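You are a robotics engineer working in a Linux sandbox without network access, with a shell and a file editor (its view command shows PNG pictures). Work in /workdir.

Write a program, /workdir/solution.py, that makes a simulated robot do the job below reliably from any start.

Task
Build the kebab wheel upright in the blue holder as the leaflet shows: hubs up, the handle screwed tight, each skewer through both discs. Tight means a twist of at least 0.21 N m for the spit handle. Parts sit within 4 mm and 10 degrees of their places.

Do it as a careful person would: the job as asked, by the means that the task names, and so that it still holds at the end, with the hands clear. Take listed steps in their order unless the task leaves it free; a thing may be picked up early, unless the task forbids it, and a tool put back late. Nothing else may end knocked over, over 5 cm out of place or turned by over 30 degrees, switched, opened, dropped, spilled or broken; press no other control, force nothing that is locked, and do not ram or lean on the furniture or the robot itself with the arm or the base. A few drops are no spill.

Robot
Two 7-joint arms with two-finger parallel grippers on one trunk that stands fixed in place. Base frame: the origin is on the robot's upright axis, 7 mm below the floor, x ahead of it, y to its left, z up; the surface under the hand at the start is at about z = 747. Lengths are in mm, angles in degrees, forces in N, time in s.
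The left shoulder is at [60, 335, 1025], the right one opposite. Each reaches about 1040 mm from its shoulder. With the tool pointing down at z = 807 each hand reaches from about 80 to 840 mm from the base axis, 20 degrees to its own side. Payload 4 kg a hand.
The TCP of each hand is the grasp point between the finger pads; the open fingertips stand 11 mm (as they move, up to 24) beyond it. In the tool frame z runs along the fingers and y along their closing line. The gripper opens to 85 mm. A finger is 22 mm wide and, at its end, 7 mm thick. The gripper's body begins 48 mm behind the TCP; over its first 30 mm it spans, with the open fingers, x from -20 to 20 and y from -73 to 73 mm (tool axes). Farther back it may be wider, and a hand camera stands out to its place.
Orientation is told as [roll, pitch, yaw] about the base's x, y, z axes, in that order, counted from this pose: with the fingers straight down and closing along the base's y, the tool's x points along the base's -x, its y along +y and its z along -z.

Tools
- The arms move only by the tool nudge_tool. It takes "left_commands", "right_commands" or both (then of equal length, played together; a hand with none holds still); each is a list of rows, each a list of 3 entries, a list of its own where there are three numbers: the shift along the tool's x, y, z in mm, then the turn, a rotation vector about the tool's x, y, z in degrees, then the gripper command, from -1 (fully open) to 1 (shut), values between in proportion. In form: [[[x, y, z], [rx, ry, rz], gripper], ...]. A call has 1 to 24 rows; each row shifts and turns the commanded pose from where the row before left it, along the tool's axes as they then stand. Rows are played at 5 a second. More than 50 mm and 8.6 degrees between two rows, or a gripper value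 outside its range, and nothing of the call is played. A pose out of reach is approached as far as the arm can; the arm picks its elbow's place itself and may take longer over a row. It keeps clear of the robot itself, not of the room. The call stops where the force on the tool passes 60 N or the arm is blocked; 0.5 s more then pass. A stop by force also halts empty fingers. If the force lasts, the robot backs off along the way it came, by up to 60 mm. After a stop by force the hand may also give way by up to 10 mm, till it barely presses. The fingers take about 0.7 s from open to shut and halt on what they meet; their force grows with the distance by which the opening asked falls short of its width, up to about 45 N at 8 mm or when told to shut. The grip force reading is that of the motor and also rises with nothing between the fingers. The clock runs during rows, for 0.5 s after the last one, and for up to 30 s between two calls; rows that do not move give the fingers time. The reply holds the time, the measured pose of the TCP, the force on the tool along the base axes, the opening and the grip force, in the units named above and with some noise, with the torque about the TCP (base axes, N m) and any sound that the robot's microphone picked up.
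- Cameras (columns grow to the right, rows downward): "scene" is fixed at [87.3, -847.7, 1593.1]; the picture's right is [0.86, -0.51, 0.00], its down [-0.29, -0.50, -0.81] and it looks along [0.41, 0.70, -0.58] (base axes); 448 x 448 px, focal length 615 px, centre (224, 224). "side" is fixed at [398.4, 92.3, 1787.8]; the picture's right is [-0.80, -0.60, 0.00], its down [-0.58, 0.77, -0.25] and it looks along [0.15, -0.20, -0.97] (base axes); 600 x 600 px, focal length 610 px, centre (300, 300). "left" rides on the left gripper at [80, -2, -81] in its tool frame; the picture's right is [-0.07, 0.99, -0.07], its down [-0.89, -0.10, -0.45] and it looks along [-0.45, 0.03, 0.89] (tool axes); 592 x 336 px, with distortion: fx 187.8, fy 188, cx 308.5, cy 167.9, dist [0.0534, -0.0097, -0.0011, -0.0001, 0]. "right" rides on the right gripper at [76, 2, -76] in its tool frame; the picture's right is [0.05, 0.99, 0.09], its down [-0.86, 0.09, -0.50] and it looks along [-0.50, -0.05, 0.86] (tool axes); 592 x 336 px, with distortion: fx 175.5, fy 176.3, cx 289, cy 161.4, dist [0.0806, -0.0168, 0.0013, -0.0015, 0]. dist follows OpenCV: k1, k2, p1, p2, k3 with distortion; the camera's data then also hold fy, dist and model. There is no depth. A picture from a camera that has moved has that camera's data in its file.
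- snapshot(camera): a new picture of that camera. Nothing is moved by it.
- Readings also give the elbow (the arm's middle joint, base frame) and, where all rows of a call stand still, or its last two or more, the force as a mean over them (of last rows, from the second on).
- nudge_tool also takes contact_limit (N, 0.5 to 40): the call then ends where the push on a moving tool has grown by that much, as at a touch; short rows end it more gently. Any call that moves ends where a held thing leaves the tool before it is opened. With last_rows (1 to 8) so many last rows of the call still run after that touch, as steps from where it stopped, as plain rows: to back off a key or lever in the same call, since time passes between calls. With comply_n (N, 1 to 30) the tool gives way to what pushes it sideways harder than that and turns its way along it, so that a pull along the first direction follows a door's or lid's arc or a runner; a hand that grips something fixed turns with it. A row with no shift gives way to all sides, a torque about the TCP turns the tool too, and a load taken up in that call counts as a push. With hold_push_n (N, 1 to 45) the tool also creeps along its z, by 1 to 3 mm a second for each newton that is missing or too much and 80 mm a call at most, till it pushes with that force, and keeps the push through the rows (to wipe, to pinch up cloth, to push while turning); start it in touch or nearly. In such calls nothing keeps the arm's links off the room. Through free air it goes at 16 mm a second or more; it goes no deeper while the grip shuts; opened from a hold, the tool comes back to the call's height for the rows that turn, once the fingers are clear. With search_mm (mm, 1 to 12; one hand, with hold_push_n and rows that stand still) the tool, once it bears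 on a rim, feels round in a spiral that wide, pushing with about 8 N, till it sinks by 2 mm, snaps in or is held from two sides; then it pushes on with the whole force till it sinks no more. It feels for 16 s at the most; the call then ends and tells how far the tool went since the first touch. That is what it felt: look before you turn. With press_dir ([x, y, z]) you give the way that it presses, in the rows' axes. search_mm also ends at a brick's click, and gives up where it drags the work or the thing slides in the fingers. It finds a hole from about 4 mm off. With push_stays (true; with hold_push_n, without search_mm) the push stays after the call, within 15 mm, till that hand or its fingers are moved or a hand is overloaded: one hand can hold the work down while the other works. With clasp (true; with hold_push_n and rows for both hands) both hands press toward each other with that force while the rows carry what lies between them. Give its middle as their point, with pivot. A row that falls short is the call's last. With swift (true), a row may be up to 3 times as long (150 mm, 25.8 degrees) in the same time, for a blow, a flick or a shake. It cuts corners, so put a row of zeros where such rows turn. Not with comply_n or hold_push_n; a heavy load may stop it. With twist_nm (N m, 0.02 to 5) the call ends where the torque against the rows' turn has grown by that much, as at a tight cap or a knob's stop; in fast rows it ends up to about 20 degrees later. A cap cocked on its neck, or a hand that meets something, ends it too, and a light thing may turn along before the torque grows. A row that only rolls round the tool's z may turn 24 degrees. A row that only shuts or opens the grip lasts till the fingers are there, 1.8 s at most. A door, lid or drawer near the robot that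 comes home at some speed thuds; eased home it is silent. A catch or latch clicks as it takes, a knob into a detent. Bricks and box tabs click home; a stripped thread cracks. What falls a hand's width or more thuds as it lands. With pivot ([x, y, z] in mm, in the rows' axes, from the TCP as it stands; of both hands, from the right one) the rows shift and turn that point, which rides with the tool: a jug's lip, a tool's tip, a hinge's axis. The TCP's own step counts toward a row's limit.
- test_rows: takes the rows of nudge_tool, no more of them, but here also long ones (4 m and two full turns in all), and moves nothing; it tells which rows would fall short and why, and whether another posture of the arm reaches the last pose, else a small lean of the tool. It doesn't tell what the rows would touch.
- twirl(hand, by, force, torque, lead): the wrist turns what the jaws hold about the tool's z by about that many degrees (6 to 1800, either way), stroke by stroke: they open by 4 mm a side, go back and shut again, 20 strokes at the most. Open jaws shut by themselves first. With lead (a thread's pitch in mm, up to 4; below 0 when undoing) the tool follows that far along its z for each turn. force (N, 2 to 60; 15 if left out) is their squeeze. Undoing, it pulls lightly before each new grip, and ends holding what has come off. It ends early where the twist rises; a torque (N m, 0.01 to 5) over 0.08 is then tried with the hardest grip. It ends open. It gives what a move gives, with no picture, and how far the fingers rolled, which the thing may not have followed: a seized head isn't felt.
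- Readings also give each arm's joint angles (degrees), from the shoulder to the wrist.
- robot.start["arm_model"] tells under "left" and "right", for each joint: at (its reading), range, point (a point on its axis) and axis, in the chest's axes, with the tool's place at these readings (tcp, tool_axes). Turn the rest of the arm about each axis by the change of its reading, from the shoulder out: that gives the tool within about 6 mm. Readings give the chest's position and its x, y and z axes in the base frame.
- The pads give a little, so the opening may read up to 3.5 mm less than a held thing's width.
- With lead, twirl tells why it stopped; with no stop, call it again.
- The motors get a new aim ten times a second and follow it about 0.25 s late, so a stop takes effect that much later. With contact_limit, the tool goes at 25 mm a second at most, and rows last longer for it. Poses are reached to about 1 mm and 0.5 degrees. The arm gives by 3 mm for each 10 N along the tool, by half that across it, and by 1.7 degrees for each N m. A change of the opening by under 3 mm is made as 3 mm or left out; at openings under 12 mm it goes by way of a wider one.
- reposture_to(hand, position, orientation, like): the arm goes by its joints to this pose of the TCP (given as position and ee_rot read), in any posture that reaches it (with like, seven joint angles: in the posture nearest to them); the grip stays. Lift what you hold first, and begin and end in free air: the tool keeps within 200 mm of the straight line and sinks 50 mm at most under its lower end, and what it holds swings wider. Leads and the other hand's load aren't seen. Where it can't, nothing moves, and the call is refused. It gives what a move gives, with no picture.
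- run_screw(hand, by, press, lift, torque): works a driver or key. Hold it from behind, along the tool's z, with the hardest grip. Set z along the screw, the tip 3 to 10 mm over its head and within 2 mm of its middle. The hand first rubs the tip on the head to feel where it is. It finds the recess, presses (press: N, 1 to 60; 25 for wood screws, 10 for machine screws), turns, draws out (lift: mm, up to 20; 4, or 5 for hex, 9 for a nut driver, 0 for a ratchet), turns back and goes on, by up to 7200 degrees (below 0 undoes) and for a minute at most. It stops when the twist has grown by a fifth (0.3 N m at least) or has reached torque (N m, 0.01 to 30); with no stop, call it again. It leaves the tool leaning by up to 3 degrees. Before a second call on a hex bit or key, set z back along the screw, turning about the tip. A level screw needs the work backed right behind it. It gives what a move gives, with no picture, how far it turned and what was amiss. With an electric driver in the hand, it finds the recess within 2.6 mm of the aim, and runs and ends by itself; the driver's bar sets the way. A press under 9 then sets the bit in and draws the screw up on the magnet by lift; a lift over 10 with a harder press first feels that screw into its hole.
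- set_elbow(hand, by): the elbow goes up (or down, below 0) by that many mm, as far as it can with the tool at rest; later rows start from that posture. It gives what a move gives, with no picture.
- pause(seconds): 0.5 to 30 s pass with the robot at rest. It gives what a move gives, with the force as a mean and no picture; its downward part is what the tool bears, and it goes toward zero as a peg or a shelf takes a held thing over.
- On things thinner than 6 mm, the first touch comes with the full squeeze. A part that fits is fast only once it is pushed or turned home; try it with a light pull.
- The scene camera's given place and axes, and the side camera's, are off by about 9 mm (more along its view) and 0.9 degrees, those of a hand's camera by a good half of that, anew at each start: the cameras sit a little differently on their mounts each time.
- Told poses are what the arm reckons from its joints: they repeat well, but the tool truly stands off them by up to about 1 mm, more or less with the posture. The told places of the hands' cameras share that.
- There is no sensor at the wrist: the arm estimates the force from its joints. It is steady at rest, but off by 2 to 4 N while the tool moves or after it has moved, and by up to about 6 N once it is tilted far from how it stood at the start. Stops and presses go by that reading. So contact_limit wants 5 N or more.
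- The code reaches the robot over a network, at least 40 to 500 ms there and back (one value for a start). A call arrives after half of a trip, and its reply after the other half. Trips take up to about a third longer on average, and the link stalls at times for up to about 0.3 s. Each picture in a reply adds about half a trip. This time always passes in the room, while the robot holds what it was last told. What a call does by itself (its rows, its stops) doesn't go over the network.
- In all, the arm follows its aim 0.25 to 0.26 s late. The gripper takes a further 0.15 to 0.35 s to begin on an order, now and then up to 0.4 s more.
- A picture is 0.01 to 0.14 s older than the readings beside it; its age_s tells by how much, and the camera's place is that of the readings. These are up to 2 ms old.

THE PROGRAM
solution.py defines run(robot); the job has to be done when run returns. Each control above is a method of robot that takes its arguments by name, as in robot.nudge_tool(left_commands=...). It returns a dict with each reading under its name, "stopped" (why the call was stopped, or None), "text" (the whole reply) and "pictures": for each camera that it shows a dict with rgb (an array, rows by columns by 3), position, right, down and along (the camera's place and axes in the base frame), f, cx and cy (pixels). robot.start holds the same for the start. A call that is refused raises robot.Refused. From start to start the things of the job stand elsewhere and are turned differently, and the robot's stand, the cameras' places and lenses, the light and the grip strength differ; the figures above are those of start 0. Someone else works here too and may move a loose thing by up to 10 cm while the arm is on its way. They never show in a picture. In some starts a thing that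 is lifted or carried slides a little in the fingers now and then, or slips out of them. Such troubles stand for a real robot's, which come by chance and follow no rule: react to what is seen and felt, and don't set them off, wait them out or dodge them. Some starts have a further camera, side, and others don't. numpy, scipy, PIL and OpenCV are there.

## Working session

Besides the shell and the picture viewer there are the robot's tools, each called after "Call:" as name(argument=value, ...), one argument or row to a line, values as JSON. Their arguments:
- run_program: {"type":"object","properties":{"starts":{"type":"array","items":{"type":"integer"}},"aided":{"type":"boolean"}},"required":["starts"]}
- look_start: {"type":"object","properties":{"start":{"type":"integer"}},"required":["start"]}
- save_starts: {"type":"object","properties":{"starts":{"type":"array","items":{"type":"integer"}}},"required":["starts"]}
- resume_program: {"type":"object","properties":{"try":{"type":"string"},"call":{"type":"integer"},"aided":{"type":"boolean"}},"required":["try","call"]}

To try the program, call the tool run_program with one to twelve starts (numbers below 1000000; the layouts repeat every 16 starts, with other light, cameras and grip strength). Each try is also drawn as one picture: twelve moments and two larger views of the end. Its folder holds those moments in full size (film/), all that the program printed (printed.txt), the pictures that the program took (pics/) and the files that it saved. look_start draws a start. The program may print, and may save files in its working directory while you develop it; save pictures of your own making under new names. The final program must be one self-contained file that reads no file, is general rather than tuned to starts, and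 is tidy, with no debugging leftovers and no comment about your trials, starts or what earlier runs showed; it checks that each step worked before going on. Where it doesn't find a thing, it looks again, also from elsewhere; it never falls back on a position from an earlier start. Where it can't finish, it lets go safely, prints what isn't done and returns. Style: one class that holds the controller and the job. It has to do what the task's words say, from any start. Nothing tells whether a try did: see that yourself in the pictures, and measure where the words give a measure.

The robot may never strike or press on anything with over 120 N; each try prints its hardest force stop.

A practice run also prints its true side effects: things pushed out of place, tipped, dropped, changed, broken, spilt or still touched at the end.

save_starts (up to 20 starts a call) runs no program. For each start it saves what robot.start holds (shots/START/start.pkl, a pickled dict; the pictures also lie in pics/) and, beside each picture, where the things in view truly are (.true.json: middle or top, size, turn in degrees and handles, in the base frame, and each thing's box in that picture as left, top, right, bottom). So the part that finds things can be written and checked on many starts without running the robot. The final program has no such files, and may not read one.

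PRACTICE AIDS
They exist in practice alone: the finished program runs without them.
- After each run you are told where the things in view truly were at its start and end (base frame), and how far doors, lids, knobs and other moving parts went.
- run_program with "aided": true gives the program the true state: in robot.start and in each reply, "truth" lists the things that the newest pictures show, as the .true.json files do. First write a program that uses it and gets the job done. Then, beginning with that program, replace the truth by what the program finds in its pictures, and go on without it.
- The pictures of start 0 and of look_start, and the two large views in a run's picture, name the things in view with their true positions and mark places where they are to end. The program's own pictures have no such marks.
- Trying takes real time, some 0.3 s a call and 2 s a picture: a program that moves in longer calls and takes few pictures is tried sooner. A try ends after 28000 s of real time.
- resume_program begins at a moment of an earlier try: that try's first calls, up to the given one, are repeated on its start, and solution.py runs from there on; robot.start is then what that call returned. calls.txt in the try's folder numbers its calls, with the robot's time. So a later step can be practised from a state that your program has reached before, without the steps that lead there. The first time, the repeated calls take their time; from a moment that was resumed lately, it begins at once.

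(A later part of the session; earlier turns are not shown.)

```bash
cd /workdir && cat src/e_ctrl.py src/f_find.py
```

```text
# ---------------------------------------------------------------- the controller and the job

BENCH_GUESS = 742.0
LEFT_WALL = 545.0
WORKSPACE = (220, -450), (940, 450)
SURVEY = [(430, 250, 280, 0), (560, 60, 260, 90), (680, 200, 260, 180), (650, 260, 260, 270)]


class Trouble(Exception):
    """A step did not go as planned."""


class KebabWheel:
    outlooks = outlooks()

    def __init__(self, robot):
        self.robot = robot
        self.reading = robot.start
        x, _, z = self.reading["chest axes"]
        chest = frame(self.reading["chest position"], z, x)
        self.arms = [Record(name=name, side=side, links=linkage(robot.start["arm_model"][name], chest),
                            opening=FULLY_OPEN, load=None) for name, side in (("left", 1), ("right", -1))]
        for arm in self.arms:
            picture = robot.start["pictures"][arm.name]
            arm.told_mount = inv(self.tool(arm)) @ told_place(picture)
            arm.mount = Record(pose=arm.told_mount, hand=arm.name)
            arm.lens, arm.size = lens(picture), np.array(picture["rgb"].shape[1::-1])
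            arm.home = shift([440, arm.side * 385, BENCH_GUESS + 330]) @ leaning(180 + arm.side * 35, 0)
        self.bench = BENCH_GUESS
        self.headroom = 200.0
        self.things = []
        self.holder = None
        self.chance = np.random.default_rng(0)

    # ------------------------------------------------------------ readings

    def tool(self, arm):
        pose = shift(self.reading[arm.name + "_position"])
        pose[:3, :3] = Rotation.from_euler("xyz", self.reading[arm.name + "_ee_rot"], degrees=True).as_matrix()
        return pose @ turn(Y * 180)

    def joints(self, arm):
        return np.array(self.reading[arm.name + "_joint angles"], float)

    def width(self, arm):
        return float(np.clip(self.reading[arm.name + "_gripper_width"], 0, FULLY_OPEN))

    def other(self, arm):
        return self.arms[arm is self.arms[0]]

    def look(self, *arms):
        """Views from these hands' cameras, with both hands at rest."""
        stances = {arm.name: Record(pose=self.tool(arm), opening=round(self.width(arm)), hand=None)
                   for arm in self.arms}
        return [view_of(self.robot.snapshot(camera=arm.name)["pictures"][arm.name], arm, stances) for arm in arms]

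    # ------------------------------------------------------------ moving

    def limbs(self, arm, joints):
        """Balls along the upper arm and the forearm."""
        points = forward(arm.links, joints)[1]
        line = np.vstack([np.linspace(points[1], points[3], 7)[2:], np.linspace(points[3], points[5], 8)[1:]])
        return np.column_stack([line, np.full(len(line), 56.0)])

    def balls(self, arm, opening=None):
        """Balls that cover the hand, in its tool frame: empty at that opening, or else as it is, with its load."""
        balls = gripper(round(opening or arm.opening or self.width(arm))).balls
        if opening is None and arm.load:
            points = moved(arm.load.pose, arm.load.kind.points[::len(arm.load.kind.points) // 250 + 1])
            balls = np.vstack([balls, np.column_stack([points, np.zeros(len(points))])])
        return balls

    def room(self, arm, balls, ignore=(), extra=()):
        """For sets of balls, the gap to the things and the other arm, and the gap to the bench."""
        other = self.other(arm)
        things = [thing for thing in self.things if not thing.hand and thing not in ignore]
        hand = [Record(kind=gripper(round(self.width(other))), pose=self.tool(other))]
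        if other.load:
            hand.append(Record(kind=other.load.kind, pose=self.tool(other) @ other.load.pose))
        gaps = [clearance(balls, [*things, *extra]), clearance(balls, hand) - 14,
                (LEFT_WALL - balls[..., 1] - balls[..., 3]).min(-1)]
        bulk = balls[:, balls[0, :, 3] > 3.5]
        for limb in self.limbs(other, self.joints(other)):
            gaps.append((norm(bulk[..., :3] - limb[:3], axis=-1) - bulk[..., 3]).min(-1) - limb[3] - 14)
        return np.min(gaps, 0), (balls[..., 2] - balls[..., 3]).min(-1) - self.bench

    def costs(self, arm, chains, opening=None, need=1.0, above=1.0, **scene):
        """How awkward and how tight each chain of tool poses is; infinite where it can't be done."""
        balls = self.balls(arm, opening)
        lows = (chains[..., 2, :3] @ balls[:, :3].T + chains[..., 2, 3:] - balls[:, 3]).min((1, 2))
        costs = np.where(lows < self.bench + above, np.inf, strain(arm.links, chains).max(1))
        able = np.flatnonzero(np.isfinite(costs))
        for batch in np.array_split(able, len(able) // 50 + 1) if len(able) else ():
            gaps = self.room(arm, carried(chains[batch].reshape(-1, 4, 4), balls), **scene)[0]
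            gaps = gaps.reshape(len(batch), -1).min(1)
            costs[batch] += np.where(gaps < need, np.inf, 20 / np.clip(gaps, 1, 25))
        return costs

    def passable(self, arm, start, joints, path, then=()):
        """The joint angles along a path if the arm can follow it and keeps its distance, less so near the ends."""
        poses = np.array([start, *through([start, *path], stride=13, swing=4)])
        steps = np.arange(len(poses))
        for gaps, want, rate in zip(self.room(arm, carried(poses, self.balls(arm))), (14, self.headroom), (0.7, 4)):
            if (gaps < np.minimum(want, np.minimum(gaps[0] + rate * steps, gaps[-1] + rate * steps[::-1])) - 2).any():
                return None
        angles = postures(arm.links, joints, [*path, *then])
        if angles and np.min(self.room(arm, np.array([self.limbs(arm, q) for q in angles[::-2]]))) > 0:
            return angles
        return None

    def route(self, arm, chain, detours=0):
        """A free path to the start of a chain of poses: straight, over what is in the way, or by random stations."""
        stations = [([self.tool(arm)], self.joints(arm))]
        for attempt in range(detours + 1):
            if attempt:
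                before, joints = stations[self.chance.integers(len(stations))]
                station = within_reach(arm.links, shift(self.chance.normal([-20, 0, 30], 60)) @ before[-1]
                                       @ turn(self.chance.normal(0, [25, 25, 50])))
                path = glide(before[-1], station)
                angles = np.isfinite(self.costs(arm, station[None, None], need=14, above=self.headroom)[0]) \
                    and self.passable(arm, before[-1], joints, path)
                if not angles:
                    continue
                stations.append((before + path, angles[-1]))
            before, joints = stations[-1]
            for rise, long_way in itertools.product(range(0, 351, 150 if attempt else 50),
                                                    windings(arm.links, joints, chain)):
                path = arch(arm.links, before[-1], chain[0], rise, long_way)
                if self.passable(arm, before[-1], joints, path, through(chain)):
                    return before[1:] + path
        return None

    def play(self, arm, path, rest=2, **options):
        """Plays the poses as rows and waits so many rows more. Returns why it stopped early, if it did."""
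        grip = float(1 - 2 * arm.opening / FULLY_OPEN)
        poses = [self.tool(arm), *path]
        poses += poses[-1:] * rest
        steps = [inv(a) @ b for a, b in zip(poses, poses[1:])]
        rows = [[step[:3, 3].round(3).tolist(), turn_of(step).round(4).tolist(), grip] for step in steps]
        for first in range(0, len(rows), 24):
            self.reading = self.robot.nudge_tool(**{arm.name + "_commands": rows[first:first + 24]}, **options)
            if arm.load and self.width(arm) < arm.load.width - 8:
                raise self.lose(self.unload(arm), "slipped out of the fingers")
            if self.reading["stopped"]:
                return self.reading["stopped"]
            if "out of reach" in self.reading["text"]:
                raise Trouble(f"the {arm.name} hand fell short of its way")
        return None

    def follow(self, arm, path, **options):
        stop = self.play(arm, path, **options)
        if stop:
            raise Trouble(stop)

    def settle(self, arm, goal, tolerance=0.6, tries=3):
        """Takes up what is left of the way to a goal close by."""
        for _ in range(tries):
            error = inv(self.tool(arm)) @ goal
            if norm(error[:3, 3]) < tolerance and norm(turn_of(error)) < tolerance / 2:
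                return
            self.follow(arm, glide(self.tool(arm), goal, stride=6, swing=2))

    def go(self, arm, chains, costs=(0,), most=25):
        """Goes to the start of the cheapest chain of poses that has a free way, and returns its index."""
        order = [index for index in np.argsort(costs)[:most] if np.isfinite(costs[index])]
        for index, detours in [(index, 0) for index in order] + [(index, 80) for index in order[:4]]:
            path = self.route(arm, chains[index], detours)
            if path:
                self.follow(arm, path)
                return index
        raise Trouble(f"the {arm.name} hand has no free way")

    def set_opening(self, arm, opening):
        arm.opening = float(np.clip(opening, 0, FULLY_OPEN))
        self.play(arm, [], rest=2)

    def park(self, arm):
        if norm(self.tool(arm)[:3, 3] - arm.home[:3, 3]) > 15:
            self.go(arm, [[arm.home]])
            sag = raised_elbow(arm.links, self.tool(arm))[2] - forward(arm.links, self.joints(arm))[1][3, 2]
            if sag > 12:
                self.reading = self.robot.set_elbow(hand=arm.name, by=float(sag))

    def sweep(self, arm, offset=(0, 0, 0)):
        """Views of the whole bench from above, with the camera turned all ways."""
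        views = []
        for x, y, height, roll in SURVEY:
            goal = shift(np.add([x, arm.side * y, self.bench + height], offset)) @ leaning(180 + arm.side * roll, 0)
            path = np.isfinite(self.costs(arm, np.array([[goal]]), need=10)[0]) and self.route(arm, [goal])
            if path:
                self.follow(arm, path)
                views += self.look(arm)
        self.park(arm)
        return views

    # ------------------------------------------------------------ finding things

    def calibrate(self, views):
        """Finds the holder, and from it and the hands' own finger pads where the cameras truly sit."""
        pads = [Record(kind=OPEN_PADS, pose=np.eye(4), hand=arm.name) for arm in self.arms]
        for arm, pad in zip(self.arms, pads):
            snap([view for view in views if view.hand == arm.name], pad, [], [np.eye(4)],
                 grid(*[np.arange(-15, 16, 1.0)] * 2, range(-30, 31, 2)) @ arm.mount.pose[:3, :3].T, slack=1)
            arm.mount.pose, pad.pose = inv(pad.pose) @ arm.mount.pose, np.eye(4)
        before = [arm.mount.pose for arm in self.arms]
        for holder in proposals(views, HOLDER, HOLDER.rests, *WORKSPACE, self.bench, 4):
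            unknowns = [loosely(holder, 10, [0, 0, 5])] + [loosely(arm.mount, 2, 0.5) for arm in self.arms]
            fit(views, [holder, *pads], [], unknowns, (12, 8, 5, 3, 2))
            if agreement(views, holder, []) > 0.35:
                self.holder, self.things, self.bench = holder, [holder], holder.pose[2, 3]
                return pads, unknowns
            for arm, mount in zip(self.arms, before):
                arm.mount.pose = mount
        raise Trouble("the holder is not to be seen")

    def search(self, views, model, rests, low, high, count=1, give=(3, 3, 0.3), twist=(0, 0, 5)):
        """The things of a kind that the views show best, the clearest first."""
        found = []
        for thing in proposals(views, model, rests, low, high, self.bench, 2 * count + 4):
            fit(views, [thing], self.things, [loosely(thing, give, twist, middle(thing))], (4, 3, 2, 2))
            thing.clearness = agreement(views, thing, self.things)
            thing.tint = tint(views, thing, self.things)
            found.append(thing)
        found.sort(key=lambda thing: -thing.clearness)
        return [thing for index, thing in enumerate(found)
                if all(norm(middle(thing) - middle(better)) > 15 for better in found[:index])]

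    def find(self, views, model, count=1):
        found = [thing for thing in self.search(views, model, model.rests, *WORKSPACE, count) if thing.clearness > 0.27]
        if len(found) < count:
            raise Trouble(f"the {model.name} is not to be seen")
        self.things += found[:count]
        return found[:count]

    def take_stock(self, views):
        """Finds all the things of the job in the views."""
        pads, unknowns = self.calibrate(views)
        self.find(views, LEAFLET)
        rack, = self.find(views, RACK)
        rack.kind = BLOCK
        self.skewers = [Record(kind=SKEWER, pose=rack.pose @ shift(slot), hand=None) for slot in SLOTS]
        self.things += self.skewers
        self.discs = self.find(views, DISC, 2)
        self.sleeve, = self.find(views, SLEEVE)
        unknowns += [loosely(thing, 3, [0, 0, 3]) for thing in self.discs] + [loosely(self.sleeve, 3, 0)]
        fit(views, [self.holder, *pads, *self.discs, self.sleeve], self.things, unknowns)
        self.bench = np.mean([thing.pose[2, 3] for thing in (self.holder, *self.discs)])
        self.rod, = self.find(views, ROD)
        self.handle, = self.find(views, HANDLE)
        for model, part in (PEG, self.sleeve), (CRADLE, self.rod):
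            pose = shift([*middle(part)[:2], self.bench]) @ turn(Z * heading(part.pose[:, 2]))
            self.things.append(Record(kind=model, pose=pose, hand=None))
        for thing in self.things:
            thing.views = views
        for skewer in self.skewers:
            self.measure(skewer, [])

    def survey(self):
        views = []
        for arm in self.arms:
            self.park(arm)
        for offset in (0, 0, 0), (-60, 50, 30), (-30, -70, 15):
            for arm in self.arms:
                views += self.sweep(arm, offset)
            try:
                self.take_stock(views)
            except Trouble as trouble:
                self.things, missing = [], trouble
            else:
                self.headroom = 85.0
                return
        raise missing

    def measure(self, part, views):
        """Refines where a part rests, and returns how clearly the new views show it there."""
        upright = part.pose[2, 2] > 0.9
        twist = [0, 0, 4] if part.kind.period or not upright else [1.5, 1.5, 0]
        part.views = part.views[-9:] + views
        fit(part.views, [part], self.things, [loosely(part, [2, 2, 1], twist, middle(part))])
        return agreement(views, part, self.things)

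    def vantages(self, arm, spots, dislike, extra, ignore):
        """Poses from which the hand's camera sees the spots, and their costs; dislike rates directions to it."""
        poses, aims = self.outlooks
        centre, poses = np.mean(spots, 0), poses.copy()
        poses[:, :3, 3] = centre - np.einsum("nij,nj->ni", poses[:, :3, :3], moved(arm.mount.pose, aims))
        eyes = poses @ arm.mount.pose
        seen = np.einsum("nki,nij->nkj", spots - eyes[:, None, :3, 3], eyes[:, :3, :3])
        offside = abs(seen[..., :2] / np.maximum(seen[..., 2:], 1) - [0, -0.12]) / [0.85, 0.5]
        costs = strain(arm.links, poses) + dislike(unit(eyes[:, :3, 3] - centre)) + aims[:, 2] / 40 \
            + 2 * offside.max((1, 2)) ** 6 + norm(turn_of(poses @ inv(self.tool(arm))), axis=1) / 150
        best = np.argsort(costs + 100 * (poses[:, 2, 3] < self.bench + self.headroom))[:500]
        poses, eyes = poses[best], eyes[best]
        costs = costs[best] + self.costs(arm, poses[:, None], FULLY_OPEN, need=15, above=self.headroom - 5, extra=extra)
        other = self.other(arm)
        blockers = [(thing.kind.solids, thing.pose, 2) for thing in self.things
                    if not thing.hand and thing not in ignore]
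        blockers.append((gripper(round(self.width(other))).solids, self.tool(other), 0))
        for index in np.flatnonzero(np.isfinite(costs)):
            costs[index] += 15 * hidden(eyes[index, :3, 3], spots, blockers).mean()
        return poses, costs

    def watch(self, arms, spots, dislike, extra=(), ignore=()):
        """Brings one of these hands' cameras to where it has a good view of the spots, and returns that arm."""
        choices = {arm: self.vantages(arm, np.array(spots), dislike, extra, ignore) for arm in arms}
        arm = min(arms, key=lambda arm: choices[arm][1].min())
        if self.width(arm) < 80:
            self.park(arm)
            self.set_opening(arm, FULLY_OPEN)
        self.go(arm, choices[arm][0][:, None], choices[arm][1], 60)
        return arm

    def find_bore(self):
        """Looks at the ends of the lying handle till it is plain which one has the bore."""
        handle = self.handle
        for attempt in range(4):
            for arm in self.arms:
                self.park(arm)
            slant = toward(heading(-handle.pose[:, 2]), 40)
            arm = self.watch(self.arms, moved(handle.pose, ring(6, -1, 4)), lambda rays: 25 * (1 - rays @ slant),
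                             ignore=[handle])
            self.measure(handle, self.look(arm))
            ends = [handle.pose, handle.pose @ turn(X * 180, Z * HANDLE.length / 2)]
            depths = [bore_shade(handle.views, handle, end, self.things) for end in ends]
            self.robot.say('bore', depths)
            if max(depths) > 0.25 and attempt:
                handle.pose = ends[np.argmax(depths)]
                return
            handle.pose = ends[1]
        raise Trouble("the handle's bore is not to be seen")

    def lose(self, part, why):
        """Forgets where the part is, and returns the trouble to raise."""
        self.things.remove(part)
        return Trouble(f"the {part.kind.name} {why}")
```

```bash
cd /workdir && cat src/g_hand.py src/z_run.py dev/h_stack.py dev/rec.py build.sh
```

```text
    # ------------------------------------------------------------ picking up

    def placing_costs(self, part, place, extra=()):
        """For each arm and hold, how hard it is to put the part in the place."""
        table = np.full((2, len(HOLDS[part.kind])), np.inf)
        for (row, arm), (column, way) in itertools.product(enumerate(self.arms), enumerate(HOLDS[part.kind])):
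            dislike = way.dislike if place.targets else min(way.dislike, 5)
            if np.isfinite(dislike):
                chains = lower_to(place.seat() @ way.poses, place.gates[0])
                costs = self.costs(arm, chains, way.width + LET_GO, ignore=[part], extra=extra)
                table[row, column] = dislike + next((costs[i] for i in np.argsort(costs)[:6] if np.isfinite(costs[i])
                                                     and windings(arm.links, self.joints(arm), chains[i])), np.inf)
        return table

    def grasps(self, part, pose, placing, extra=()):
        """The grasps by which the part can be taken from a pose and placed, the best first."""
        lift = 65 if abs(pose[2, 2]) > 0.9 and part.kind.length > 90 else 12
        options = []
        for row, column in np.argwhere(np.isfinite(placing)):
            arm, way = self.arms[row], HOLDS[part.kind][column]
            costs = self.costs(arm, reach_for(pose @ way.poses, lift), way.width + part.kind.slack,
                               ignore=[part], extra=extra) + placing[row, column]
            options += [Record(cost=cost, arm=arm, pose=grasp, width=way.width, lift=lift)
                        for cost, grasp in zip(costs, way.poses) if np.isfinite(cost)]
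        return sorted(options, key=lambda option: option.cost)

    def approach(self, part, grasps):
        """Brings a hand in front of the part for the first grasp that has a free way, and returns that grasp."""
        for grasp in grasps[:30]:
            arm, opening = grasp.arm, grasp.arm.opening
            arm.opening = grasp.width + part.kind.slack
            path = self.route(arm, reach_for(part.pose @ grasp.pose, grasp.lift))
            if path:
                self.set_opening(arm, arm.opening)
                self.follow(arm, path)
                return grasp
            arm.opening = opening
        return None

    def take(self, part, grasp):
        """Looks at the part once more, grips it and lifts it clear."""
        arm = grasp.arm
        if self.measure(part, self.look(arm)) < 0.25:
            raise self.lose(part, "is no longer where it was")
        start, near, grasping, lifted = reach_for(part.pose @ grasp.pose, grasp.lift)
        self.follow(arm, through([self.tool(arm), start, near @ shift(-Z * 10)], stride=10), rest=0)
        self.play(arm, glide(self.tool(arm), grasping, stride=5), contact_limit=10)
        if norm(self.tool(arm)[:3, 3] - grasping[:3, 3]) < 4:
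            self.set_opening(arm, 0)
        if not -4 < self.width(arm) - grasp.width < 4:
            self.set_opening(arm, grasp.width + part.kind.slack)
            self.follow(arm, glide(self.tool(arm), start, stride=8))
            raise self.lose(part, "was not between the fingers")
        part.pose, part.hand, arm.load = inv(self.tool(arm)) @ part.pose, arm.name, part
        part.width, part.pinch = grasp.width, Z * (fingertip(grasp.width) - 7)
        part.pose = shift(-Y * moved(part.pose @ grasp.pose, part.pinch)[1]) @ part.pose
        exits = np.array([[shift(Z * 30) @ lifted], [lifted @ shift(-Z * 40)]])
        stops = [self.tool(arm), lifted, *exits[self.costs(arm, exits).argmin()][:grasp.lift < 30]]
        self.follow(arm, through(stops, stride=8))

    def free_spots(self, part, wheel):
        """Poses in which the part could rest on the bench, well clear of all else."""
        spots = grid(range(400, 641, 40), range(-80, 341, 40), [self.bench])
        balls = np.array([[[*spot, part.kind.length / 2 + 60]] for spot in spots])
        gaps = clearance(balls, [thing for thing in self.things + wheel if thing is not part])
        best = np.argsort(norm(spots - middle(part), axis=1) + abs(spots[:, 0] - 500) - 8 * gaps)[:3]
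        return [shift(spot) @ pose for spot in spots[best] for rest in part.kind.attitudes
                for pose in turned(rest, 1 if rest[2, 2] > 0.9 else 360, 45)]

    def shift_aside(self, part, placing, wheel):
        """Puts the part down where it can be taken as it has to be held."""
        def ease(pose):
            return min([grasp.cost for grasp in self.grasps(part, pose, placing, wheel)] + [np.inf])

        for pose in sorted(self.free_spots(part, wheel), key=ease)[:12]:
            place = Record(seat=lambda: pose, gates=[0], targets=[])
            grasp = self.approach(part, self.grasps(part, part.pose, self.placing_costs(part, place)))
            if grasp:
                self.take(part, grasp)
                self.put(grasp.arm, place)
                return
        raise Trouble(f"no hand can take the {part.kind.name}")

    def pick(self, part, place):
        """Takes the part in a hold that suits the place, and returns the arm."""
        for _ in range(3):
            self.park_both()
            placing = self.placing_costs(part, place)
            grasp = self.approach(part, self.grasps(part, part.pose, placing))
            if grasp:
                self.take(part, grasp)
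                return grasp.arm
            self.shift_aside(part, placing, self.future_wheel())
        raise Trouble(f"no hand can take the {part.kind.name}")

    def park_both(self):
        for arm in sorted(self.arms, key=lambda arm: -self.tool(arm)[2, 3]):
            self.park(arm)

    # ------------------------------------------------------------ putting in place

    def unload(self, arm):
        part = arm.load
        part.pose, part.hand, part.views, arm.load = self.tool(arm) @ part.pose, None, [], None
        return part

    def let_go(self, arm):
        self.set_opening(arm, self.unload(arm).width + LET_GO)
        self.follow(arm, glide(self.tool(arm), self.tool(arm) @ shift(-Z * 45), stride=9))

    def track(self, views, thing):
        """Follows a held part or a piece of the wheel as far as it may have moved, and returns its unknown."""
        if thing.hand:
            snap(views, thing, self.things, [turn(Y * swing, thing.pinch) @ thing.pose for swing in range(-15, 16)],
                 grid(np.arange(-27, 28, 1.5), [-1, 0, 1], np.arange(-27, 28, 1.5)), slack=1)
            return loosely(thing, [3, 0.7, 3], [2, 4, 2], thing.pinch)
        if thing is self.holder:
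            return loosely(thing, 0.7, 0)
        if thing is self.rod:
            return loosely(thing, [0.7, 0.7, 1], [1, 1, 1], moved(thing.pose, Z * 20))
        if thing.kind is DISC:
            snap(views, thing, self.things, [thing.pose @ turn(Z * yaw) for yaw in range(-21, 22, 3)],
                 grid(*[np.arange(-7.5, 8, 1.5)] * 2, [0]), slack=1)
        return loosely(thing, [2, 2, 1], [1, 1, 5 * bool(thing.kind.period)], middle(thing))

    def sight(self, arm, targets):
        """Measures the held part, if any, and the targets with both cameras."""
        other = self.other(arm)
        views, fitted = self.look(arm, other), targets + [arm.load] * bool(arm.load)
        unknowns = [self.track(views, thing) for thing in fitted] + [loosely(views[0].stances[other.name], 0.5, 0.03)]
        fit(views, fitted, self.things, unknowns, (4, 3, 2, 2))
        return views

    def bring(self, arm, place):
        """Holds the part over its place, with the other hand's camera looking on from the side."""
        part, seat = arm.load, place.seat()
        chains = lower_to(spun(seat, part.kind) @ inv(part.pose), place.gates[0])
        chain = chains[self.go(arm, chains, self.costs(arm, chains, part.width + LET_GO, need=-2, above=-2))]
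        own = unit((moved(chain[0], arm.mount.pose[:3, 3]) - seat[:3, 3])[:2])
        spots = [seat[:3, 3] + Z * (gate + height) for gate in place.gates for height in (2, 12, 45)]
        self.watch([self.other(arm)], spots,
                   lambda rays: 10 * (unit(rays[:, :2]) @ own) ** 2 + ((rays[:, 2] - 0.45) / 0.2) ** 2,
                   [Record(kind=gripper(round(part.width + LET_GO)), pose=pose) for pose in chain], [self.rod])

    def insert(self, arm, place):
        """Lines the held part up by sight and lowers it, gate by gate, till it rests on its seat."""
        part, blocked, misses, corrections = arm.load, False, 0, 0
        while misses < 6 and corrections < 12:
            self.sight(arm, place.targets)
            held = self.tool(arm) @ part.pose
            seat = matching(place.seat(), held, part.kind)
            up = seat[:3, 2] if place.targets else Z
            height = (held - seat)[:3, 3] @ up

            def tool_at(level):
                return shift(up * level) @ seat @ inv(part.pose)

            if height < 2.5:
                return
            gates = [gate for gate in place.gates if gate < height + 2]
            error = inv(held) @ shift(up * height) @ seat
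            self.robot.say('insert', height, error[:3, 3], turn_of(error), blocked)
            if blocked:
                self.follow(arm, glide(self.tool(arm), shift(up * 7) @ self.tool(arm), stride=4))
                blocked, misses = False, misses + 1
            elif norm(error[:3, 3]) > 1.2 + corrections / 8 or norm(turn_of(error)) > 2:
                self.settle(arm, tool_at(max([height] + [gate + 6 for gate in gates])))
                corrections += 1
            elif gates and height > gates[0] + 14:
                blocked = self.play(arm, glide(self.tool(arm), tool_at(gates[0] + 8), stride=8), contact_limit=9)
            else:
                self.settle(arm, tool_at(min([height] + [gate + 3 for gate in gates[:1]])))
                levels = [gates[1] + 8] if gates[1:] else [6, -6]
                path = through([self.tool(arm), tool_at(max(height - 16, levels[0])), tool_at(levels[0])], stride=8)
                path += through([tool_at(level) for level in levels], stride=2)
                blocked = self.play(arm, path, contact_limit=9) or not gates[1:]
        raise Trouble(f"the {part.kind.name} doesn't go into its place")

    def put(self, arm, place):
        part = arm.load
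        self.bring(arm, place)
        self.insert(arm, place)
        self.let_go(arm)
        part.views = self.sight(arm, [*place.targets, part])

    # ------------------------------------------------------------ the job

    def on_axis(self, height):
        return self.holder.pose @ shift(Z * (SOCKET_FLOOR + height))

    def future_wheel(self):
        return [Record(kind=model, pose=self.on_axis(height)) for model, height in ((ROD, 0), (DISC, 58), (DISC, 177))]

    def on_rod(self, height):
        return Record(seat=lambda: self.rod.pose @ shift(Z * height), gates=[ROD.length - height], targets=[self.rod])

    def make_room(self):
        """Moves aside what could no longer be taken once the wheel stands."""
        wheel = self.future_wheel()
        for part, height in (self.handle, 204), (self.discs[1], 177):
            self.park_both()
            placing = self.placing_costs(part, Record(seat=lambda: self.on_axis(height), gates=[ROD.length - height],
                                                      targets=wheel))
            if not any(grasp.cost < 15 for grasp in self.grasps(part, part.pose, placing, wheel)):
                self.shift_aside(part, placing, wheel)

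    def stack(self):
        self.discs.sort(key=lambda disc: norm(middle(disc) - middle(self.holder)))
        self.find_bore()
        self.make_room()
        socket = Record(seat=lambda: self.on_axis(0), gates=[SOCKET_MOUTH - SOCKET_FLOOR], targets=[self.holder])
        for part, place in ((self.rod, socket), (self.discs[0], self.on_rod(58)), (self.sleeve, self.on_rod(77)),
                            (self.discs[1], self.on_rod(177))):
            self.put(self.pick(part, place), place)

    def on_stud(self):
        return Record(seat=lambda: self.discs[1].pose @ shift(Z * (DISC.length + THREAD)), gates=[8.5],
                      targets=self.discs[1:])

    def in_holes(self, hole):
        def seat():
            top = moved(self.discs[1].pose, hole + Z * PLATE)
            below = min(moved(self.discs[0].pose, HOLE_CIRCLE), key=lambda other: norm(other - top))
            return frame(top, top - below, X) @ shift(-Z * SKEWER_SHAFT)

        return Record(seat=seat, gates=[SKEWER_SHAFT, SKEWER_SHAFT - DISC.length - SLEEVE.length], targets=self.discs)

    def stroke(self, grasping, angle, step=7.5):
        """The path on which the hand, from its grasp, screws the handle down by an angle."""
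        axis, centre = self.discs[1].pose[:3, 2], moved(grasping, self.handle.pinch)
        return [shift(-axis * PITCH * part / 360) @ turn(-axis * part, centre) @ grasping
                for part in np.arange(0, angle + 1, step)]

    def reach_handle(self):
        """Brings a hand over the handle on its stud. Returns the arm, its grasp on two flats and its stroke."""
        self.park_both()
        handle, options = self.handle, []
        handle.pinch = Z * (fingertip(HANDLE.width) - 12)
        upright = frame(self.on_stud().seat()[:3, 3], self.discs[1].pose[:3, 2], handle.pose[:3, 0])
        for arm, tilt, angle in itertools.product(self.arms, (0, 10, -10, 20, -20, 30), (180, 135, 90)):
            grasps = spun(upright, HANDLE) @ shift(Z * 27) @ leaning(0, tilt) @ shift(-handle.pinch)
            chains = np.array([[shift(Z * 45) @ grasp, *self.stroke(grasp, angle + 45, 15)] for grasp in grasps])
            costs = self.costs(arm, chains, HANDLE.width + HANDLE.slack, ignore=[handle, self.rod])
            options += [(cost + abs(tilt) / 5 - angle / 45, arm, chain, angle) for cost, chain in zip(costs, chains)]
        for cost, arm, chain, angle in sorted(options, key=lambda option: option[0]):
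            path = np.isfinite(cost) and self.route(arm, chain)
            if path:
                self.set_opening(arm, HANDLE.width + HANDLE.slack)
                self.follow(arm, path)
                self.watch([self.other(arm)], moved(upright, grid([0], [0], [-25, 0, 25])),
                           lambda rays: ((rays[:, 2] - 0.3) / 0.15) ** 2,
                           [Record(kind=gripper(FULLY_OPEN), pose=pose) for pose in chain], self.things)
                return arm, chain[1], angle
        raise Trouble("no hand can turn the handle")

    def screw_handle(self):
        handle, disc = self.handle, self.discs[1]
        arm, first, angle = self.reach_handle()
        for _ in range(40):
            self.sight(arm, [disc, handle])
            gap = (inv(disc.pose) @ handle.pose)[2, 3] - DISC.length
            centre, axis = moved(disc.pose, Z * (DISC.length + gap + 27)), disc.pose[:3, 2]
            lag = (heading(first[:, 1]) - heading(handle.pose[:, 1]) + 8) % 45 - 8
            grasping = turn(-axis * lag, centre) @ shift(centre - moved(first, handle.pinch)) @ first
            self.follow(arm, glide(self.tool(arm), grasping, stride=8))
            self.settle(arm, grasping)
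            self.set_opening(arm, 0)
            start = self.tool(arm)
            path = self.stroke(start, angle)
            stop = self.play(arm, path, twist_nm=0.3)
            self.robot.say('stroke', gap, lag, self.width(arm), stop and 'STOP', self.reading[arm.name + '_ft_force'], self.reading[arm.name + '_wrist_torque'])
            end = self.tool(arm)
            handle.pose = end @ inv(start) @ handle.pose
            self.set_opening(arm, HANDLE.width + HANDLE.slack)
            self.follow(arm, through([self.tool(arm), *path[norm(turn_of(path @ inv(end)), axis=1).argmin()::-1]], swing=8.4))
            if stop and gap < 2:
                break
        self.follow(arm, glide(self.tool(arm), shift(Z * 45) @ self.tool(arm), stride=9))

    def thread_skewers(self):
        places, skewers = [self.in_holes(hole) for hole in HOLE_CIRCLE], list(self.skewers)
        while places:
            self.park_both()
            tables = {place: self.placing_costs(skewers[0], place) for place in places}
            place = max(places, key=lambda place: tables[place].min())
            self.robot.say('holes', [round(float(t.min()), 1) for t in tables.values()])
            skewer = min(skewers, key=lambda skewer: min(
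                [grasp.cost for grasp in self.grasps(skewer, skewer.pose, tables[place])] + [np.inf]))
            self.put(self.pick(skewer, place), place)
            places.remove(place)
            skewers.remove(skewer)


def run(robot):
    KebabWheel(robot).build()
def run(robot):
    rec, job = instrument(robot)
    try:
        job.survey(); job.stack(); job.put(job.pick(job.handle, job.on_stud()), job.on_stud()); job.screw_handle(); job.thread_skewers(); job.park_both()
        print('all done')
    except Trouble as e: print('TROUBLE', e)
    except Exception: print(traceback.format_exc()[-600:])
    finally: rec.save()


# ======== DEV ONLY
import pickle, time, traceback, sys, io, base64, zlib
np.set_printoptions(suppress=True, precision=2, linewidth=200)
class Rec:
    def __init__(s, robot):
        s.r = robot; s.start = robot.start; s.Refused = robot.Refused; s.n = 0; s.calls = []; s.lines = []; s.states = {}
        s.truth = robot.start.get('truth') or []; s.t0 = time.time(); s.t = 0; s.depth = 0; s.prev = None
    def say(s, *a):
        s.lines.append(f'{s.n:4d} {s.t:5.0f} ' + ' ' * s.depth + ' '.join(str(round(float(x), 2) if isinstance(x, (float, np.floating)) else x) for x in a))
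    def __getattr__(s, name):
        def call(**kw):
            r = getattr(s.r, name)(**kw); s.n += 1; s.t = r.get('t', s.t)
            if name == 'snapshot':
                new = r.get('truth') or []
                s.truth = new + [t for t in s.truth if t not in new] * (s.prev == 'snapshot')
            s.prev = name
            keep = {k: v for k, v in r.items() if k != 'truth' or name == 'snapshot'}
            keep['pictures'] = {c: {k: v for k, v in p.items() if k != 'rgb'} for c, p in r.get('pictures', {}).items()}
            s.calls.append((name, kw, keep))
            odd = [l.split('; the commanded')[0][:260] for l in r['text'].split('\n') if l and not l.startswith(('t:', 'left_', 'right_', 'chest', 'left joints', 'right joints'))]
            if odd and name != 'snapshot': s.say('!', name, odd)
            return r
        return call
    def save(s, **extra):
        s.states[s.n] = dump(s.job)
        pickle.dump(dict(start=s.start, calls=s.calls, states=s.states, **extra), open('log.pkl', 'wb'))
        open('diag.txt', 'w').write('\n'.join(s.lines) + '\n')
        print('real s', round(time.time() - s.t0), 'cpu', round(time.process_time()))
def true_of(rec, job, thing):
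    pose = job.tool(job.arms[thing.hand == 'right']) @ thing.pose if thing.hand else thing.pose
    c = moved(pose, Z * thing.kind.length / 2)
    same = [t for t in rec.truth if t['name'] == thing.kind.name]
    return pose, c, min(same, key=lambda t: norm(c - t['centre'])) if same else None
def tell(rec, job, thing):
    pose, c, t = true_of(rec, job, thing)
    s = f'{thing.kind.name.split()[-1]}{"*" if thing.hand else ""} {(c - job.holder.pose[:3, 3]).round(1)} tilt {angle_between(pose[:3, 2], Z):.1f} yaw {wrap(heading(pose[:, 0]) - heading(job.holder.pose[:, 0]), thing.kind.period or 1):.1f}'
    if t: s += f' ERR {(c - t["centre"]).round(1)} ttilt {t["tilt"]} tyaw {wrap(t["yaw"] - heading(job.holder.pose[:, 0]), thing.kind.period or 1):.0f}'
    return s
def stance(job, arm):
    p = job.tool(arm); z = p[:3, 2]
    return f'{arm.name} {(p[:3, 3] - job.holder.pose[:3, 3]).round(0)} az {heading(-z):.0f} tilt {angle_between(-z, Z):.0f} cam {heading(p[:, 0]):.0f} w {job.width(arm)} F {job.reading[arm.name + "_ft_force"]}'
def wrap_method(rec, job, name, after=None):
    if not hasattr(job, name): return
    f = getattr(job, name)
    def g(*a, **k):
        if not after: rec.states.setdefault(rec.n, dump(job)); rec.say('>', name, *[x.kind.name for x in a if hasattr(x, 'kind')]); rec.depth += 1
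        try: r = f(*a, **k)
        except Trouble as e: rec.say('TROUBLE in', name, e); raise
        finally: rec.depth -= not after
        if after: rec.say(name, *after(r, *a, **k))
        return r
    setattr(job, name, g)
KINDS = {v.name: v for v in list(globals().values()) if isinstance(v, Record) and hasattr(v, 'tangents')}
def dump(job):
    class P(pickle.Pickler):
        def persistent_id(s, o):
            if o is Record: return 'Record', 0
            if isinstance(o, Record) and hasattr(o, 'tangents'): return 'kind', o.name
            if isinstance(o, Record) and hasattr(o, 'rgb'): return 'view', o.n
    f = io.BytesIO(); d = {k: v for k, v in vars(job).items() if k != 'robot' and not callable(v)}
    d['reading'] = {k: v for k, v in d['reading'].items() if k not in ('pictures', 'truth')}
    P(f).dump(d); return f.getvalue()
def restore(blob, robot, view=lambda n: None):
    class U(pickle.Unpickler):
        def persistent_load(s, p): return Record if p[0] == 'Record' else KINDS[p[1]] if p[0] == 'kind' else view(p[1])
    job = KebabWheel.__new__(KebabWheel); vars(job).update(U(io.BytesIO(blob)).load()); job.robot = robot
    for t in job.things + [job]: t.views = [v for v in getattr(t, 'views', []) if v]
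    return job
def instrument(robot, state=None):
    rec = Rec(robot)
    job = restore(zlib.decompress(base64.b64decode(state)), rec) if state else KebabWheel(rec)
    if state: job.reading = rec.pause(seconds=0.5)
    look = job.look; rec.job = job
    def look2(*arms):
        rec.states[rec.n] = dump(job)
        views = look(*arms)
        for i, v in enumerate(views): v.n = rec.n - len(views) + 1 + i
        return views
    job.look = look2
    for n in 'survey find_bore make_room shift_aside pick put insert screw_handle skewer refind recover inspect'.split(): wrap_method(rec, job, n)
    W = lambda n, f: wrap_method(rec, job, n, f)
    W('approach', lambda r, p, g: [len(g)] + ([r.cost, stance(job, r.arm), 'phi', round(angle_between(-r.pose[:3, 2], Z))] if r else []))
    W('measure', lambda r, part, views: [r, tell(rec, job, part)] if views else [])
    W('watch', lambda r, *a, **k: [stance(job, r)])
    W('take', lambda r, p, g: [job.width(g.arm)])
    W('lower', lambda r, arm, *a, **k: [r, stance(job, arm)])
    W('sight', lambda r, arm, targets, *a, **k: [f'\n                {agreement(r, t, job.things):.2f} ' + tell(rec, job, t) for t in [arm.load] * bool(arm.load) + list(targets)])
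    return rec, job
#!/bin/bash
cd /workdir; cat src/*.py > main.py; cp main.py solution.py
if [ -n "$1" ]; then cat dev/rec.py "$@" >> solution.py; fi
python3 -m py_compile solution.py
```

```bash
cd /workdir && ls runs | tail -8; ls runs/013_start1; tail -45 runs/013_start1/diag.txt | cut -c1-260
```

```text
010_start1
011_start1
012_start1
013_start1
013_start10
013_start11
013_start5
013_start7
calls.txt
diag.txt
film
film.png
log.pkl
pics
printed.txt
solution.py
 437   968  take 12.6
 437   968 > put
 442   991  watch left [130.  70. 189.] az 88 tilt 57 cam 174 w 85.0 F [-1.3, 3.2, -2.8]
 442   991  > insert
 444   991   sight 
                0.57 skewer* [ 42.6 -25.9 298.5] tilt 1.2 yaw -0.4 ERR [-0.5 -0.   0.4] ttilt 2 tyaw -0 
                0.54 disc [ 1.1 -0.4 77.4] tilt 0.4 yaw -1.4 ERR [-1.   0.5  1.3] ttilt 0 tyaw -1 
                0.53 disc [  1.   -0.6 195.9] tilt 0.7 yaw -1.8 ERR [-1.1  0.3  0.8] ttilt 0 tyaw -1
 444   991   insert 159.09 [-2.36 -3.3   0.07] [-0.99  0.2  -0.  ] False
 448   996   sight 
                0.61 skewer* [ 40.4 -25.3 298.7] tilt 0.2 yaw 0.3 ERR [-0.6 -0.4 -0.4] ttilt 1 tyaw -0 
                0.53 disc [ 1.1 -0.5 77.2] tilt 0.4 yaw -1.5 ERR [-1.   0.4  1.1] ttilt 0 tyaw -1 
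                0.52 disc [  1.   -0.6 195.6] tilt 0.8 yaw -1.8 ERR [-1.1  0.3  0.5] ttilt 0 tyaw -1
 448   996   insert 159.44 [-0.26  0.12  0.  ] [ 0.24 -0.09 -0.  ] False
 451  1001   sight 
                0.52 skewer* [ 39.9 -25.9 282.4] tilt 0.2 yaw 0.1 ERR [-0.2 -0.   0.3] ttilt 0 tyaw -0 
                0.53 disc [ 1.2 -0.6 77.2] tilt 0.5 yaw -1.4 ERR [-0.9  0.3  1.1] ttilt 0 tyaw -1 
                0.48 disc [  1.1  -0.7 195.7] tilt 0.9 yaw -1.7 ERR [-1.   0.2  0.6] ttilt 0 tyaw -1
 451  1001   insert 143.01 [-0.57  0.55 -0.  ] [-0.09  0.06 -0.  ] None
 456  1012   sight 
                0.11 skewer* [ 10.8 -14.4 157.7] tilt 3.8 yaw -0.4 ERR [-30.3  10.5  -4.4] ttilt 1 tyaw -0 
                0.52 disc [ 1.1 -0.4 77.9] tilt 0.5 yaw -1.4 ERR [-1.   0.5  1.8] ttilt 0 tyaw -1 
                0.40 disc [  1.2  -0.3 196.7] tilt 0.3 yaw -1.7 ERR [-0.9  0.6  1.6] ttilt 0 tyaw -1
 456  1012   insert 17.94 [29.74 21.38  2.35] [ 1.26 -3.61 -0.04] False
 461  1019   sight 
                0.15 skewer* [ 84.3 -36.8 148.8] tilt 13.6 yaw -0.3 ERR [ 45.2 -11.  -26.3] ttilt 25 tyaw -0 
                0.53 disc [ 1.6 -1.  77.9] tilt 0.5 yaw -0.1 ERR [-1.5  0.9  0.8] ttilt 1 tyaw -0 
                0.38 disc [  2.9  -2.1 196.6] tilt 0.3 yaw -0.5 ERR [-1.2  0.8  1.5] ttilt 1 tyaw -0
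 461  1019   insert 12.67 [-47.26 -41.43  16.12] [-9.52 10.78 -0.9 ] False
 466  1028   sight 
                0.20 skewer* [ 77.8 -36.3 148.3] tilt 15.3 yaw -0.5 ERR [ 41.7 -11.5 -25.8] ttilt 7 tyaw -0 
                0.56 disc [ 0.4 -0.8 78. ] tilt 0.5 yaw -0.3 ERR [-0.7  0.1  0.9] ttilt 1 tyaw -0 
                0.44 disc [ -1.   -1.9 196.8] tilt 0.7 yaw -0.5 ERR [-1.1  1.   1.7] ttilt 1 tyaw -0
 466  1028   insert 10.59 [-44.85 -39.78  15.85] [-9.98 10.94 -0.96] False
 471  1036   sight 
                0.16 skewer* [ 76.6 -37.4 151.4] tilt 14.9 yaw -0.4 ERR [ 35.6 -11.5 -32.7] ttilt 11 tyaw -0 
                0.56 disc [ 0.4 -0.8 78. ] tilt 0.6 yaw 0.1 ERR [-1.6  0.1  1.9] ttilt 1 tyaw -0 
                0.55 disc [ -0.4  -1.9 196.8] tilt 0.6 yaw -0.4 ERR [-1.5 -0.   1.7] ttilt 1 tyaw -0
 471  1036   insert 13.77 [-44.13 -38.56  15.33] [-9.79 10.91 -0.94] False
 476  1047   sight 
                0.14 skewer* [ 65.7 -29.7 137.1] tilt 20.3 yaw -0.2 ERR [ 27.6  -4.8 -53.1] ttilt 12 tyaw -0 
                0.54 disc [ 0.4 -0.7 78. ] tilt 0.8 yaw 0.1 ERR [-0.7  0.2  1.9] ttilt 1 tyaw -0 
                0.58 disc [ -1.2  -2.4 196.7] tilt 0.6 yaw -0.4 ERR [-1.3 -0.5  1.6] ttilt 1 tyaw -0
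 478  1052  ! nudge_tool ['right hand out of reach, approached as far as the arm can: row 1 (row 1: joint 4, 6 at its end (1 is at the shoulder); short by 8.0 mm and 0.0 degrees)']
 478  1052  TROUBLE in put the right hand fell short of its way
```

```bash
cd /workdir && cat dev/log.py dev/state.py dev/fake.py dev/tf.py dev/par.sh dev/crop.py; sed -n 1,60p dev/off.py
```

```text
"""offline access to runs in the new format: L=Log('006_start1'); job=L.job(n); views=L.views(job,n) (pictures right after call n)"""
exec(open('/workdir/dev/off.py').read()); exec(open('/workdir/dev/rec.py').read())
class Log:
    def __init__(s,run):
        s.dir=f'/workdir/runs/{run}';s.log=pickle.load(open(s.dir+'/log.pkl','rb'));s.calls=s.log['calls'];s.start=s.log['start'];s.states=s.log.get('states',{})
        s.shots=[i+1 for i,c in enumerate(s.calls) if c[0]=='snapshot']
        files=sorted(glob.glob(s.dir+'/pics/*.png'),key=lambda f:int(f.split('/')[-1].split('_')[0]));s.files=dict(zip(s.shots,files[len(files)-len(s.shots):]))
    def reading(s,n):
        return next((c[2] for c in s.calls[:n][::-1] if 'left_position' in c[2]),s.start)
    def pic(s,n):
        (cam,p),=s.calls[n-1][2]['pictures'].items();assert cam in s.files[n]
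        return cam,dict(p,rgb=cv2.imread(s.files[n])[...,::-1].copy())
    def view(s,job,n,st=None):
        r=job.reading;job.reading=s.reading(n)
        st=st or {a.name:Record(pose=job.tool(a),opening=round(job.width(a)),hand=None) for a in job.arms};job.reading=r
        cam,p=s.pic(n);v=view_of(p,job.arms[cam=='right'],st);v.n=n;v.truth=s.calls[n-1][2].get('truth');return v
    def views(s,job,n):
        out=[]
        while n+1 in s.files and len(out)<2: n+=1;out.append(s.view(job,n,out[0].stances if out else None))
        return out
    def job(s,n,views=False):
        job=restore(s.states[n],None,lambda n:n)
        cache={}
        for t in job.things+[job]: t.views=[cache.get(k) or cache.setdefault(k,s.view(job,k)) for k in t.views] if views else []
        return job
class Replay:
    class Refused(Exception): pass
    def __init__(s,L): s.L=L;s.start=L.start;s.k=0
    def __getattr__(s,name):
        def call(**kw):
            c=s.L.calls[s.k];s.k+=1;assert c[0]==name,(s.k,name,c[0]);r=dict(c[2])
            if name=='snapshot': cam,p=s.L.pic(s.k);r['pictures']={cam:p}
            return r
        return call
import pickle,sys,zlib,base64
S=pickle.load(open(f'/workdir/runs/{sys.argv[1]}/log.pkl','rb'))['states']
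open('/workdir/dev/h_state.py','w').write('STATE = %r\n'%base64.b64encode(zlib.compress(S[int(sys.argv[2])])))
"""kinematic stand-in for the robot with perfect sight, to check planning code offline"""
import pickle, sys
sys.path.insert(0,'/workdir')
import solution
from solution import *
solution.fit=solution.snap=lambda *a,**k:None
solution.agreement=lambda *a,**k:0.6
solution.bore_shade=lambda v,h,end,t:float(end[:3,2]@h.true_z>0)
class Fake:
    class Refused(Exception): pass
    def __init__(s,k,flip=1):
        s.start=pickle.load(open(f'/workdir/shots/{k}/start.pkl','rb'));s.r=dict(s.start);s.rec,s.job=instrument(s);s.rows=0;j=s.job
        W=pickle.load(open('/workdir/dev/worlds.pkl','rb'))[k];K={m.name:m for m in (HOLDER,ROD,DISC,SLEEVE,HANDLE,SKEWER,BLOCK,CRADLE,PEG,LEAFLET)}
        j.things=[Record(kind=K[n],pose=p,hand=None,views=[]) for n,p in W];of=lambda m:[t for t in j.things if t.kind is m]
        j.holder,=of(HOLDER);j.rod,=of(ROD);j.sleeve,=of(SLEEVE);j.handle,=of(HANDLE);j.discs=of(DISC);j.skewers=of(SKEWER);j.bench=j.holder.pose[2,3];j.headroom=85;j.handle.true_z=j.handle.pose[:3,2]*flip
    def snapshot(s,camera):
        arm=s.job.arms[camera=='right'];c=s.job.tool(arm)@arm.told_mount
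        return dict(pictures={camera:dict(s.start['pictures'][camera],position=c[:3,3],right=c[:3,0],along=c[:3,2])},stopped=None,text='')
    def put(s,arm,pose,q):
        s.r=dict(s.r);s.r[arm.name+'_position']=pose[:3,3].tolist();s.r[arm.name+'_ee_rot']=Rotation.from_matrix((pose@turn(-Y*180))[:3,:3]).as_euler('xyz',degrees=True).tolist();s.r[arm.name+'_joint angles']=list(q)
    def set_elbow(s,hand,by):
        arm=s.job.arms[hand=='right'];s.job.reading=s.r;pose=s.job.tool(arm);s.rec.say('ELBOW',by)
        q=np.array(s.start[hand+'_joint angles'])*[0,1,0,1,0,1,1]
        s.put(arm,pose,postures(arm.links,np.r_[q[:6],s.job.joints(arm)[6]],[pose]*1,-50)[-1]);return s.r
    def nudge_tool(s,**kw):
        s.r=dict(s.r,stopped=None,text='')
        if 'twist_nm' in kw and s.job.handle.pose[2,3]<s.job.bench+206.5: s.r['stopped']='twist';return s.r
        for arm in s.job.arms:
            rows=kw.get(arm.name+'_commands')
            if not rows: continue
            assert 1<=len(rows)<=24;s.job.reading=s.r;pose=s.job.tool(arm);q=s.job.joints(arm);s.r['t']+=0.8+0.2*len(rows)
            for d,r,g in rows:
                assert norm(d)<=50 and (norm(r)<=8.6 or norm(r[:2])+norm(d)==0 and norm(r)<=24) and -1<=g<=1,(d,r,g)
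                p=pose@shift(d)@turn(r)
                if 'contact_limit' in kw and arm.load:
                    L=p@arm.load.pose;j=s.job;n=arm.load.kind.name
                    z=j.bench+{'spit rod':10,'skewer disc':68 if j.sleeve.pose[2,3]<j.bench+20 else 187,'spacer sleeve':87,'spit handle':214,'kebab skewer':54.5}[n]
                    if norm(L[:2,3]-j.holder.pose[:2,3])>55: z=j.bench+L[2,3]-moved(L,arm.load.kind.points)[:,2].min()
                    if L[2,3]<z: p=shift(Z*(z-L[2,3]))@p;s.r['stopped']='touch'
                qq=postures(arm.links,q,[p],0);s.rows+=1
                if not qq: s.r['text']='out of reach';break
                pose,q=p,qq[0]
                if s.r['stopped']: break
            s.put(arm,pose,q);w=round((1-g)/2*85,1)
            if g>0.9: w=arm.load.width if arm.load else 45 if s.r[arm.name+'_gripper_width']==56 else min([t for t in s.job.things if hasattr(t.kind,'width') and not t.hand],key=lambda t:norm(moved(t.pose,t.kind.points)-moved(pose,Z*18),axis=1).min()).kind.width
            s.r[arm.name+'_gripper_width']=w
        return s.r
exec(open('/workdir/dev/fake.py').read())
import time
for k in map(int,sys.argv[1].split(',')):
    f=Fake(k%100,1-2*(k//100));job=f.job;t=time.time()
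    try:
        job.stack();job.put(job.pick(job.handle,job.on_stud()),job.on_stud());job.screw_handle();job.thread_skewers()
        print(k,'ok',round(time.time()-t),'sim',round(f.r['t']),'aside',sum('> shift_aside' in l for l in f.rec.lines),'elbow',sum('ELBOW' in l for l in f.rec.lines))
    except Trouble as e: print(k,'TROUBLE',e)
    except Exception: print(k,traceback.format_exc()[-500:])
    open(f'/tmp/f{k}.txt','w').write('\n'.join(l for l in f.rec.lines if 'sight' not in l and 'insert' not in l))
#!/bin/bash
# par.sh script "list1" "list2" [args]
. /workdir/env.sh; s=$1; a=$2; b=$3; shift 3
python3 $s $a "$@" > /tmp/a.txt 2>&1 & python3 $s $b "$@" > /tmp/b.txt 2>&1; wait; cat /tmp/a.txt /tmp/b.txt
import sys, cv2, numpy as np
# usage: crop.py out cols scale file:x0,y0,w,h ...
out,cols,sc=sys.argv[1],int(sys.argv[2]),float(sys.argv[3]); ims=[]
for a in sys.argv[4:]:
    f,*r=a.split(':'); im=cv2.imread(f)
    if r: x,y,w,h=map(int,r[0].split(',')); im=im[y:y+h,x:x+w]
    im=cv2.resize(im,None,fx=sc,fy=sc,interpolation=cv2.INTER_CUBIC if sc>=1 else cv2.INTER_AREA)
    cv2.putText(im,f.split('/')[-1][:-4],(4,16),0,0.5,(0,255,255),1); ims.append(im)
H=max(i.shape[0] for i in ims); W=max(i.shape[1] for i in ims)
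ims=[np.pad(i,((0,H-i.shape[0]),(0,W-i.shape[1]),(0,0))) for i in ims]
while len(ims)%cols: ims.append(ims[0]*0)
cv2.imwrite(out,np.vstack([np.hstack(ims[k:k+cols]) for k in range(0,len(ims),cols)]))
"""offline access to logged runs"""
import pickle, sys, time, glob
sys.path.insert(0,'/workdir')
from main import *
import main
np.set_printoptions(suppress=True,precision=2,linewidth=200)
def load(path):
    log=pickle.load(open(f'/workdir/runs/{path}/log.pkl','rb'))
    job=KebabWheel(Record(start=log['start'])); views=[]; last=None
    for s in log['shots']:
        if s['cam'] not in ('left','right'): continue
        job.reading=s['reading']
        if last is None or last['t']!=s['reading']['t']:
            st={a.name:Record(pose=job.tool(a),opening=round(job.width(a)),hand=None) for a in job.arms}
        last=s['reading']
        v=view_of(s['pic'],job.arms[s['cam']=='right'],st); v.n=s['n']; v.truth=s['truth']; views.append(v)
    return log,job,views
def truths(log):
    out=[]
    for tr in [log['start'].get('truth')]+[s['truth'] for s in log['shots'][:8]]:
        for t in tr or []:
            if not any(t['name']==o['name'] and norm(np.subtract(t['centre'],o['centre']))<5 for o in out): out.append(t)
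    return out
def centre(t): return moved(t.pose,Z*t.kind.length/2)
def draw(v,items,things=(),sc=3,size=(150,130),gam=0.8,at=None,dots=True):
    pts=np.vstack([contour(v,t.kind,placed(v,t),400,blockers_of(v,t,things))[1] for t in items]+[np.zeros((0,2))])
    c=(pts.min(0)+pts.max(0))/2 if len(pts) else np.array([296,168])
    if at is not None: c=project(v,at)
    if size is None: size=(592,336);c=np.array(size)/2
    o=c-np.array(size)/2
    im=cv2.warpAffine(v.rgb[...,::-1],np.array([[sc,0,-o[0]*sc],[0,sc,-o[1]*sc]]),(int(size[0]*sc),int(size[1]*sc)),flags=cv2.INTER_CUBIC)
    im=(255*(im/255.)**gam).astype(np.uint8)
    for p in (pts-o)*sc if dots else []: cv2.circle(im,(round(p[0]),round(p[1])),0,(0,255,0),-1)
    cv2.putText(im,f'{getattr(v,"n","")}{v.hand[0]}',(3,12),0,0.4,(0,255,255))
    return im
def sheet(ims,cols,f='/workdir/view/a.png'):
    ims=list(ims)
    while len(ims)%cols: ims.append(ims[0]*0)
    cv2.imwrite(f,np.vstack([np.hstack(ims[k:k+cols]) for k in range(0,len(ims),cols)]))
```

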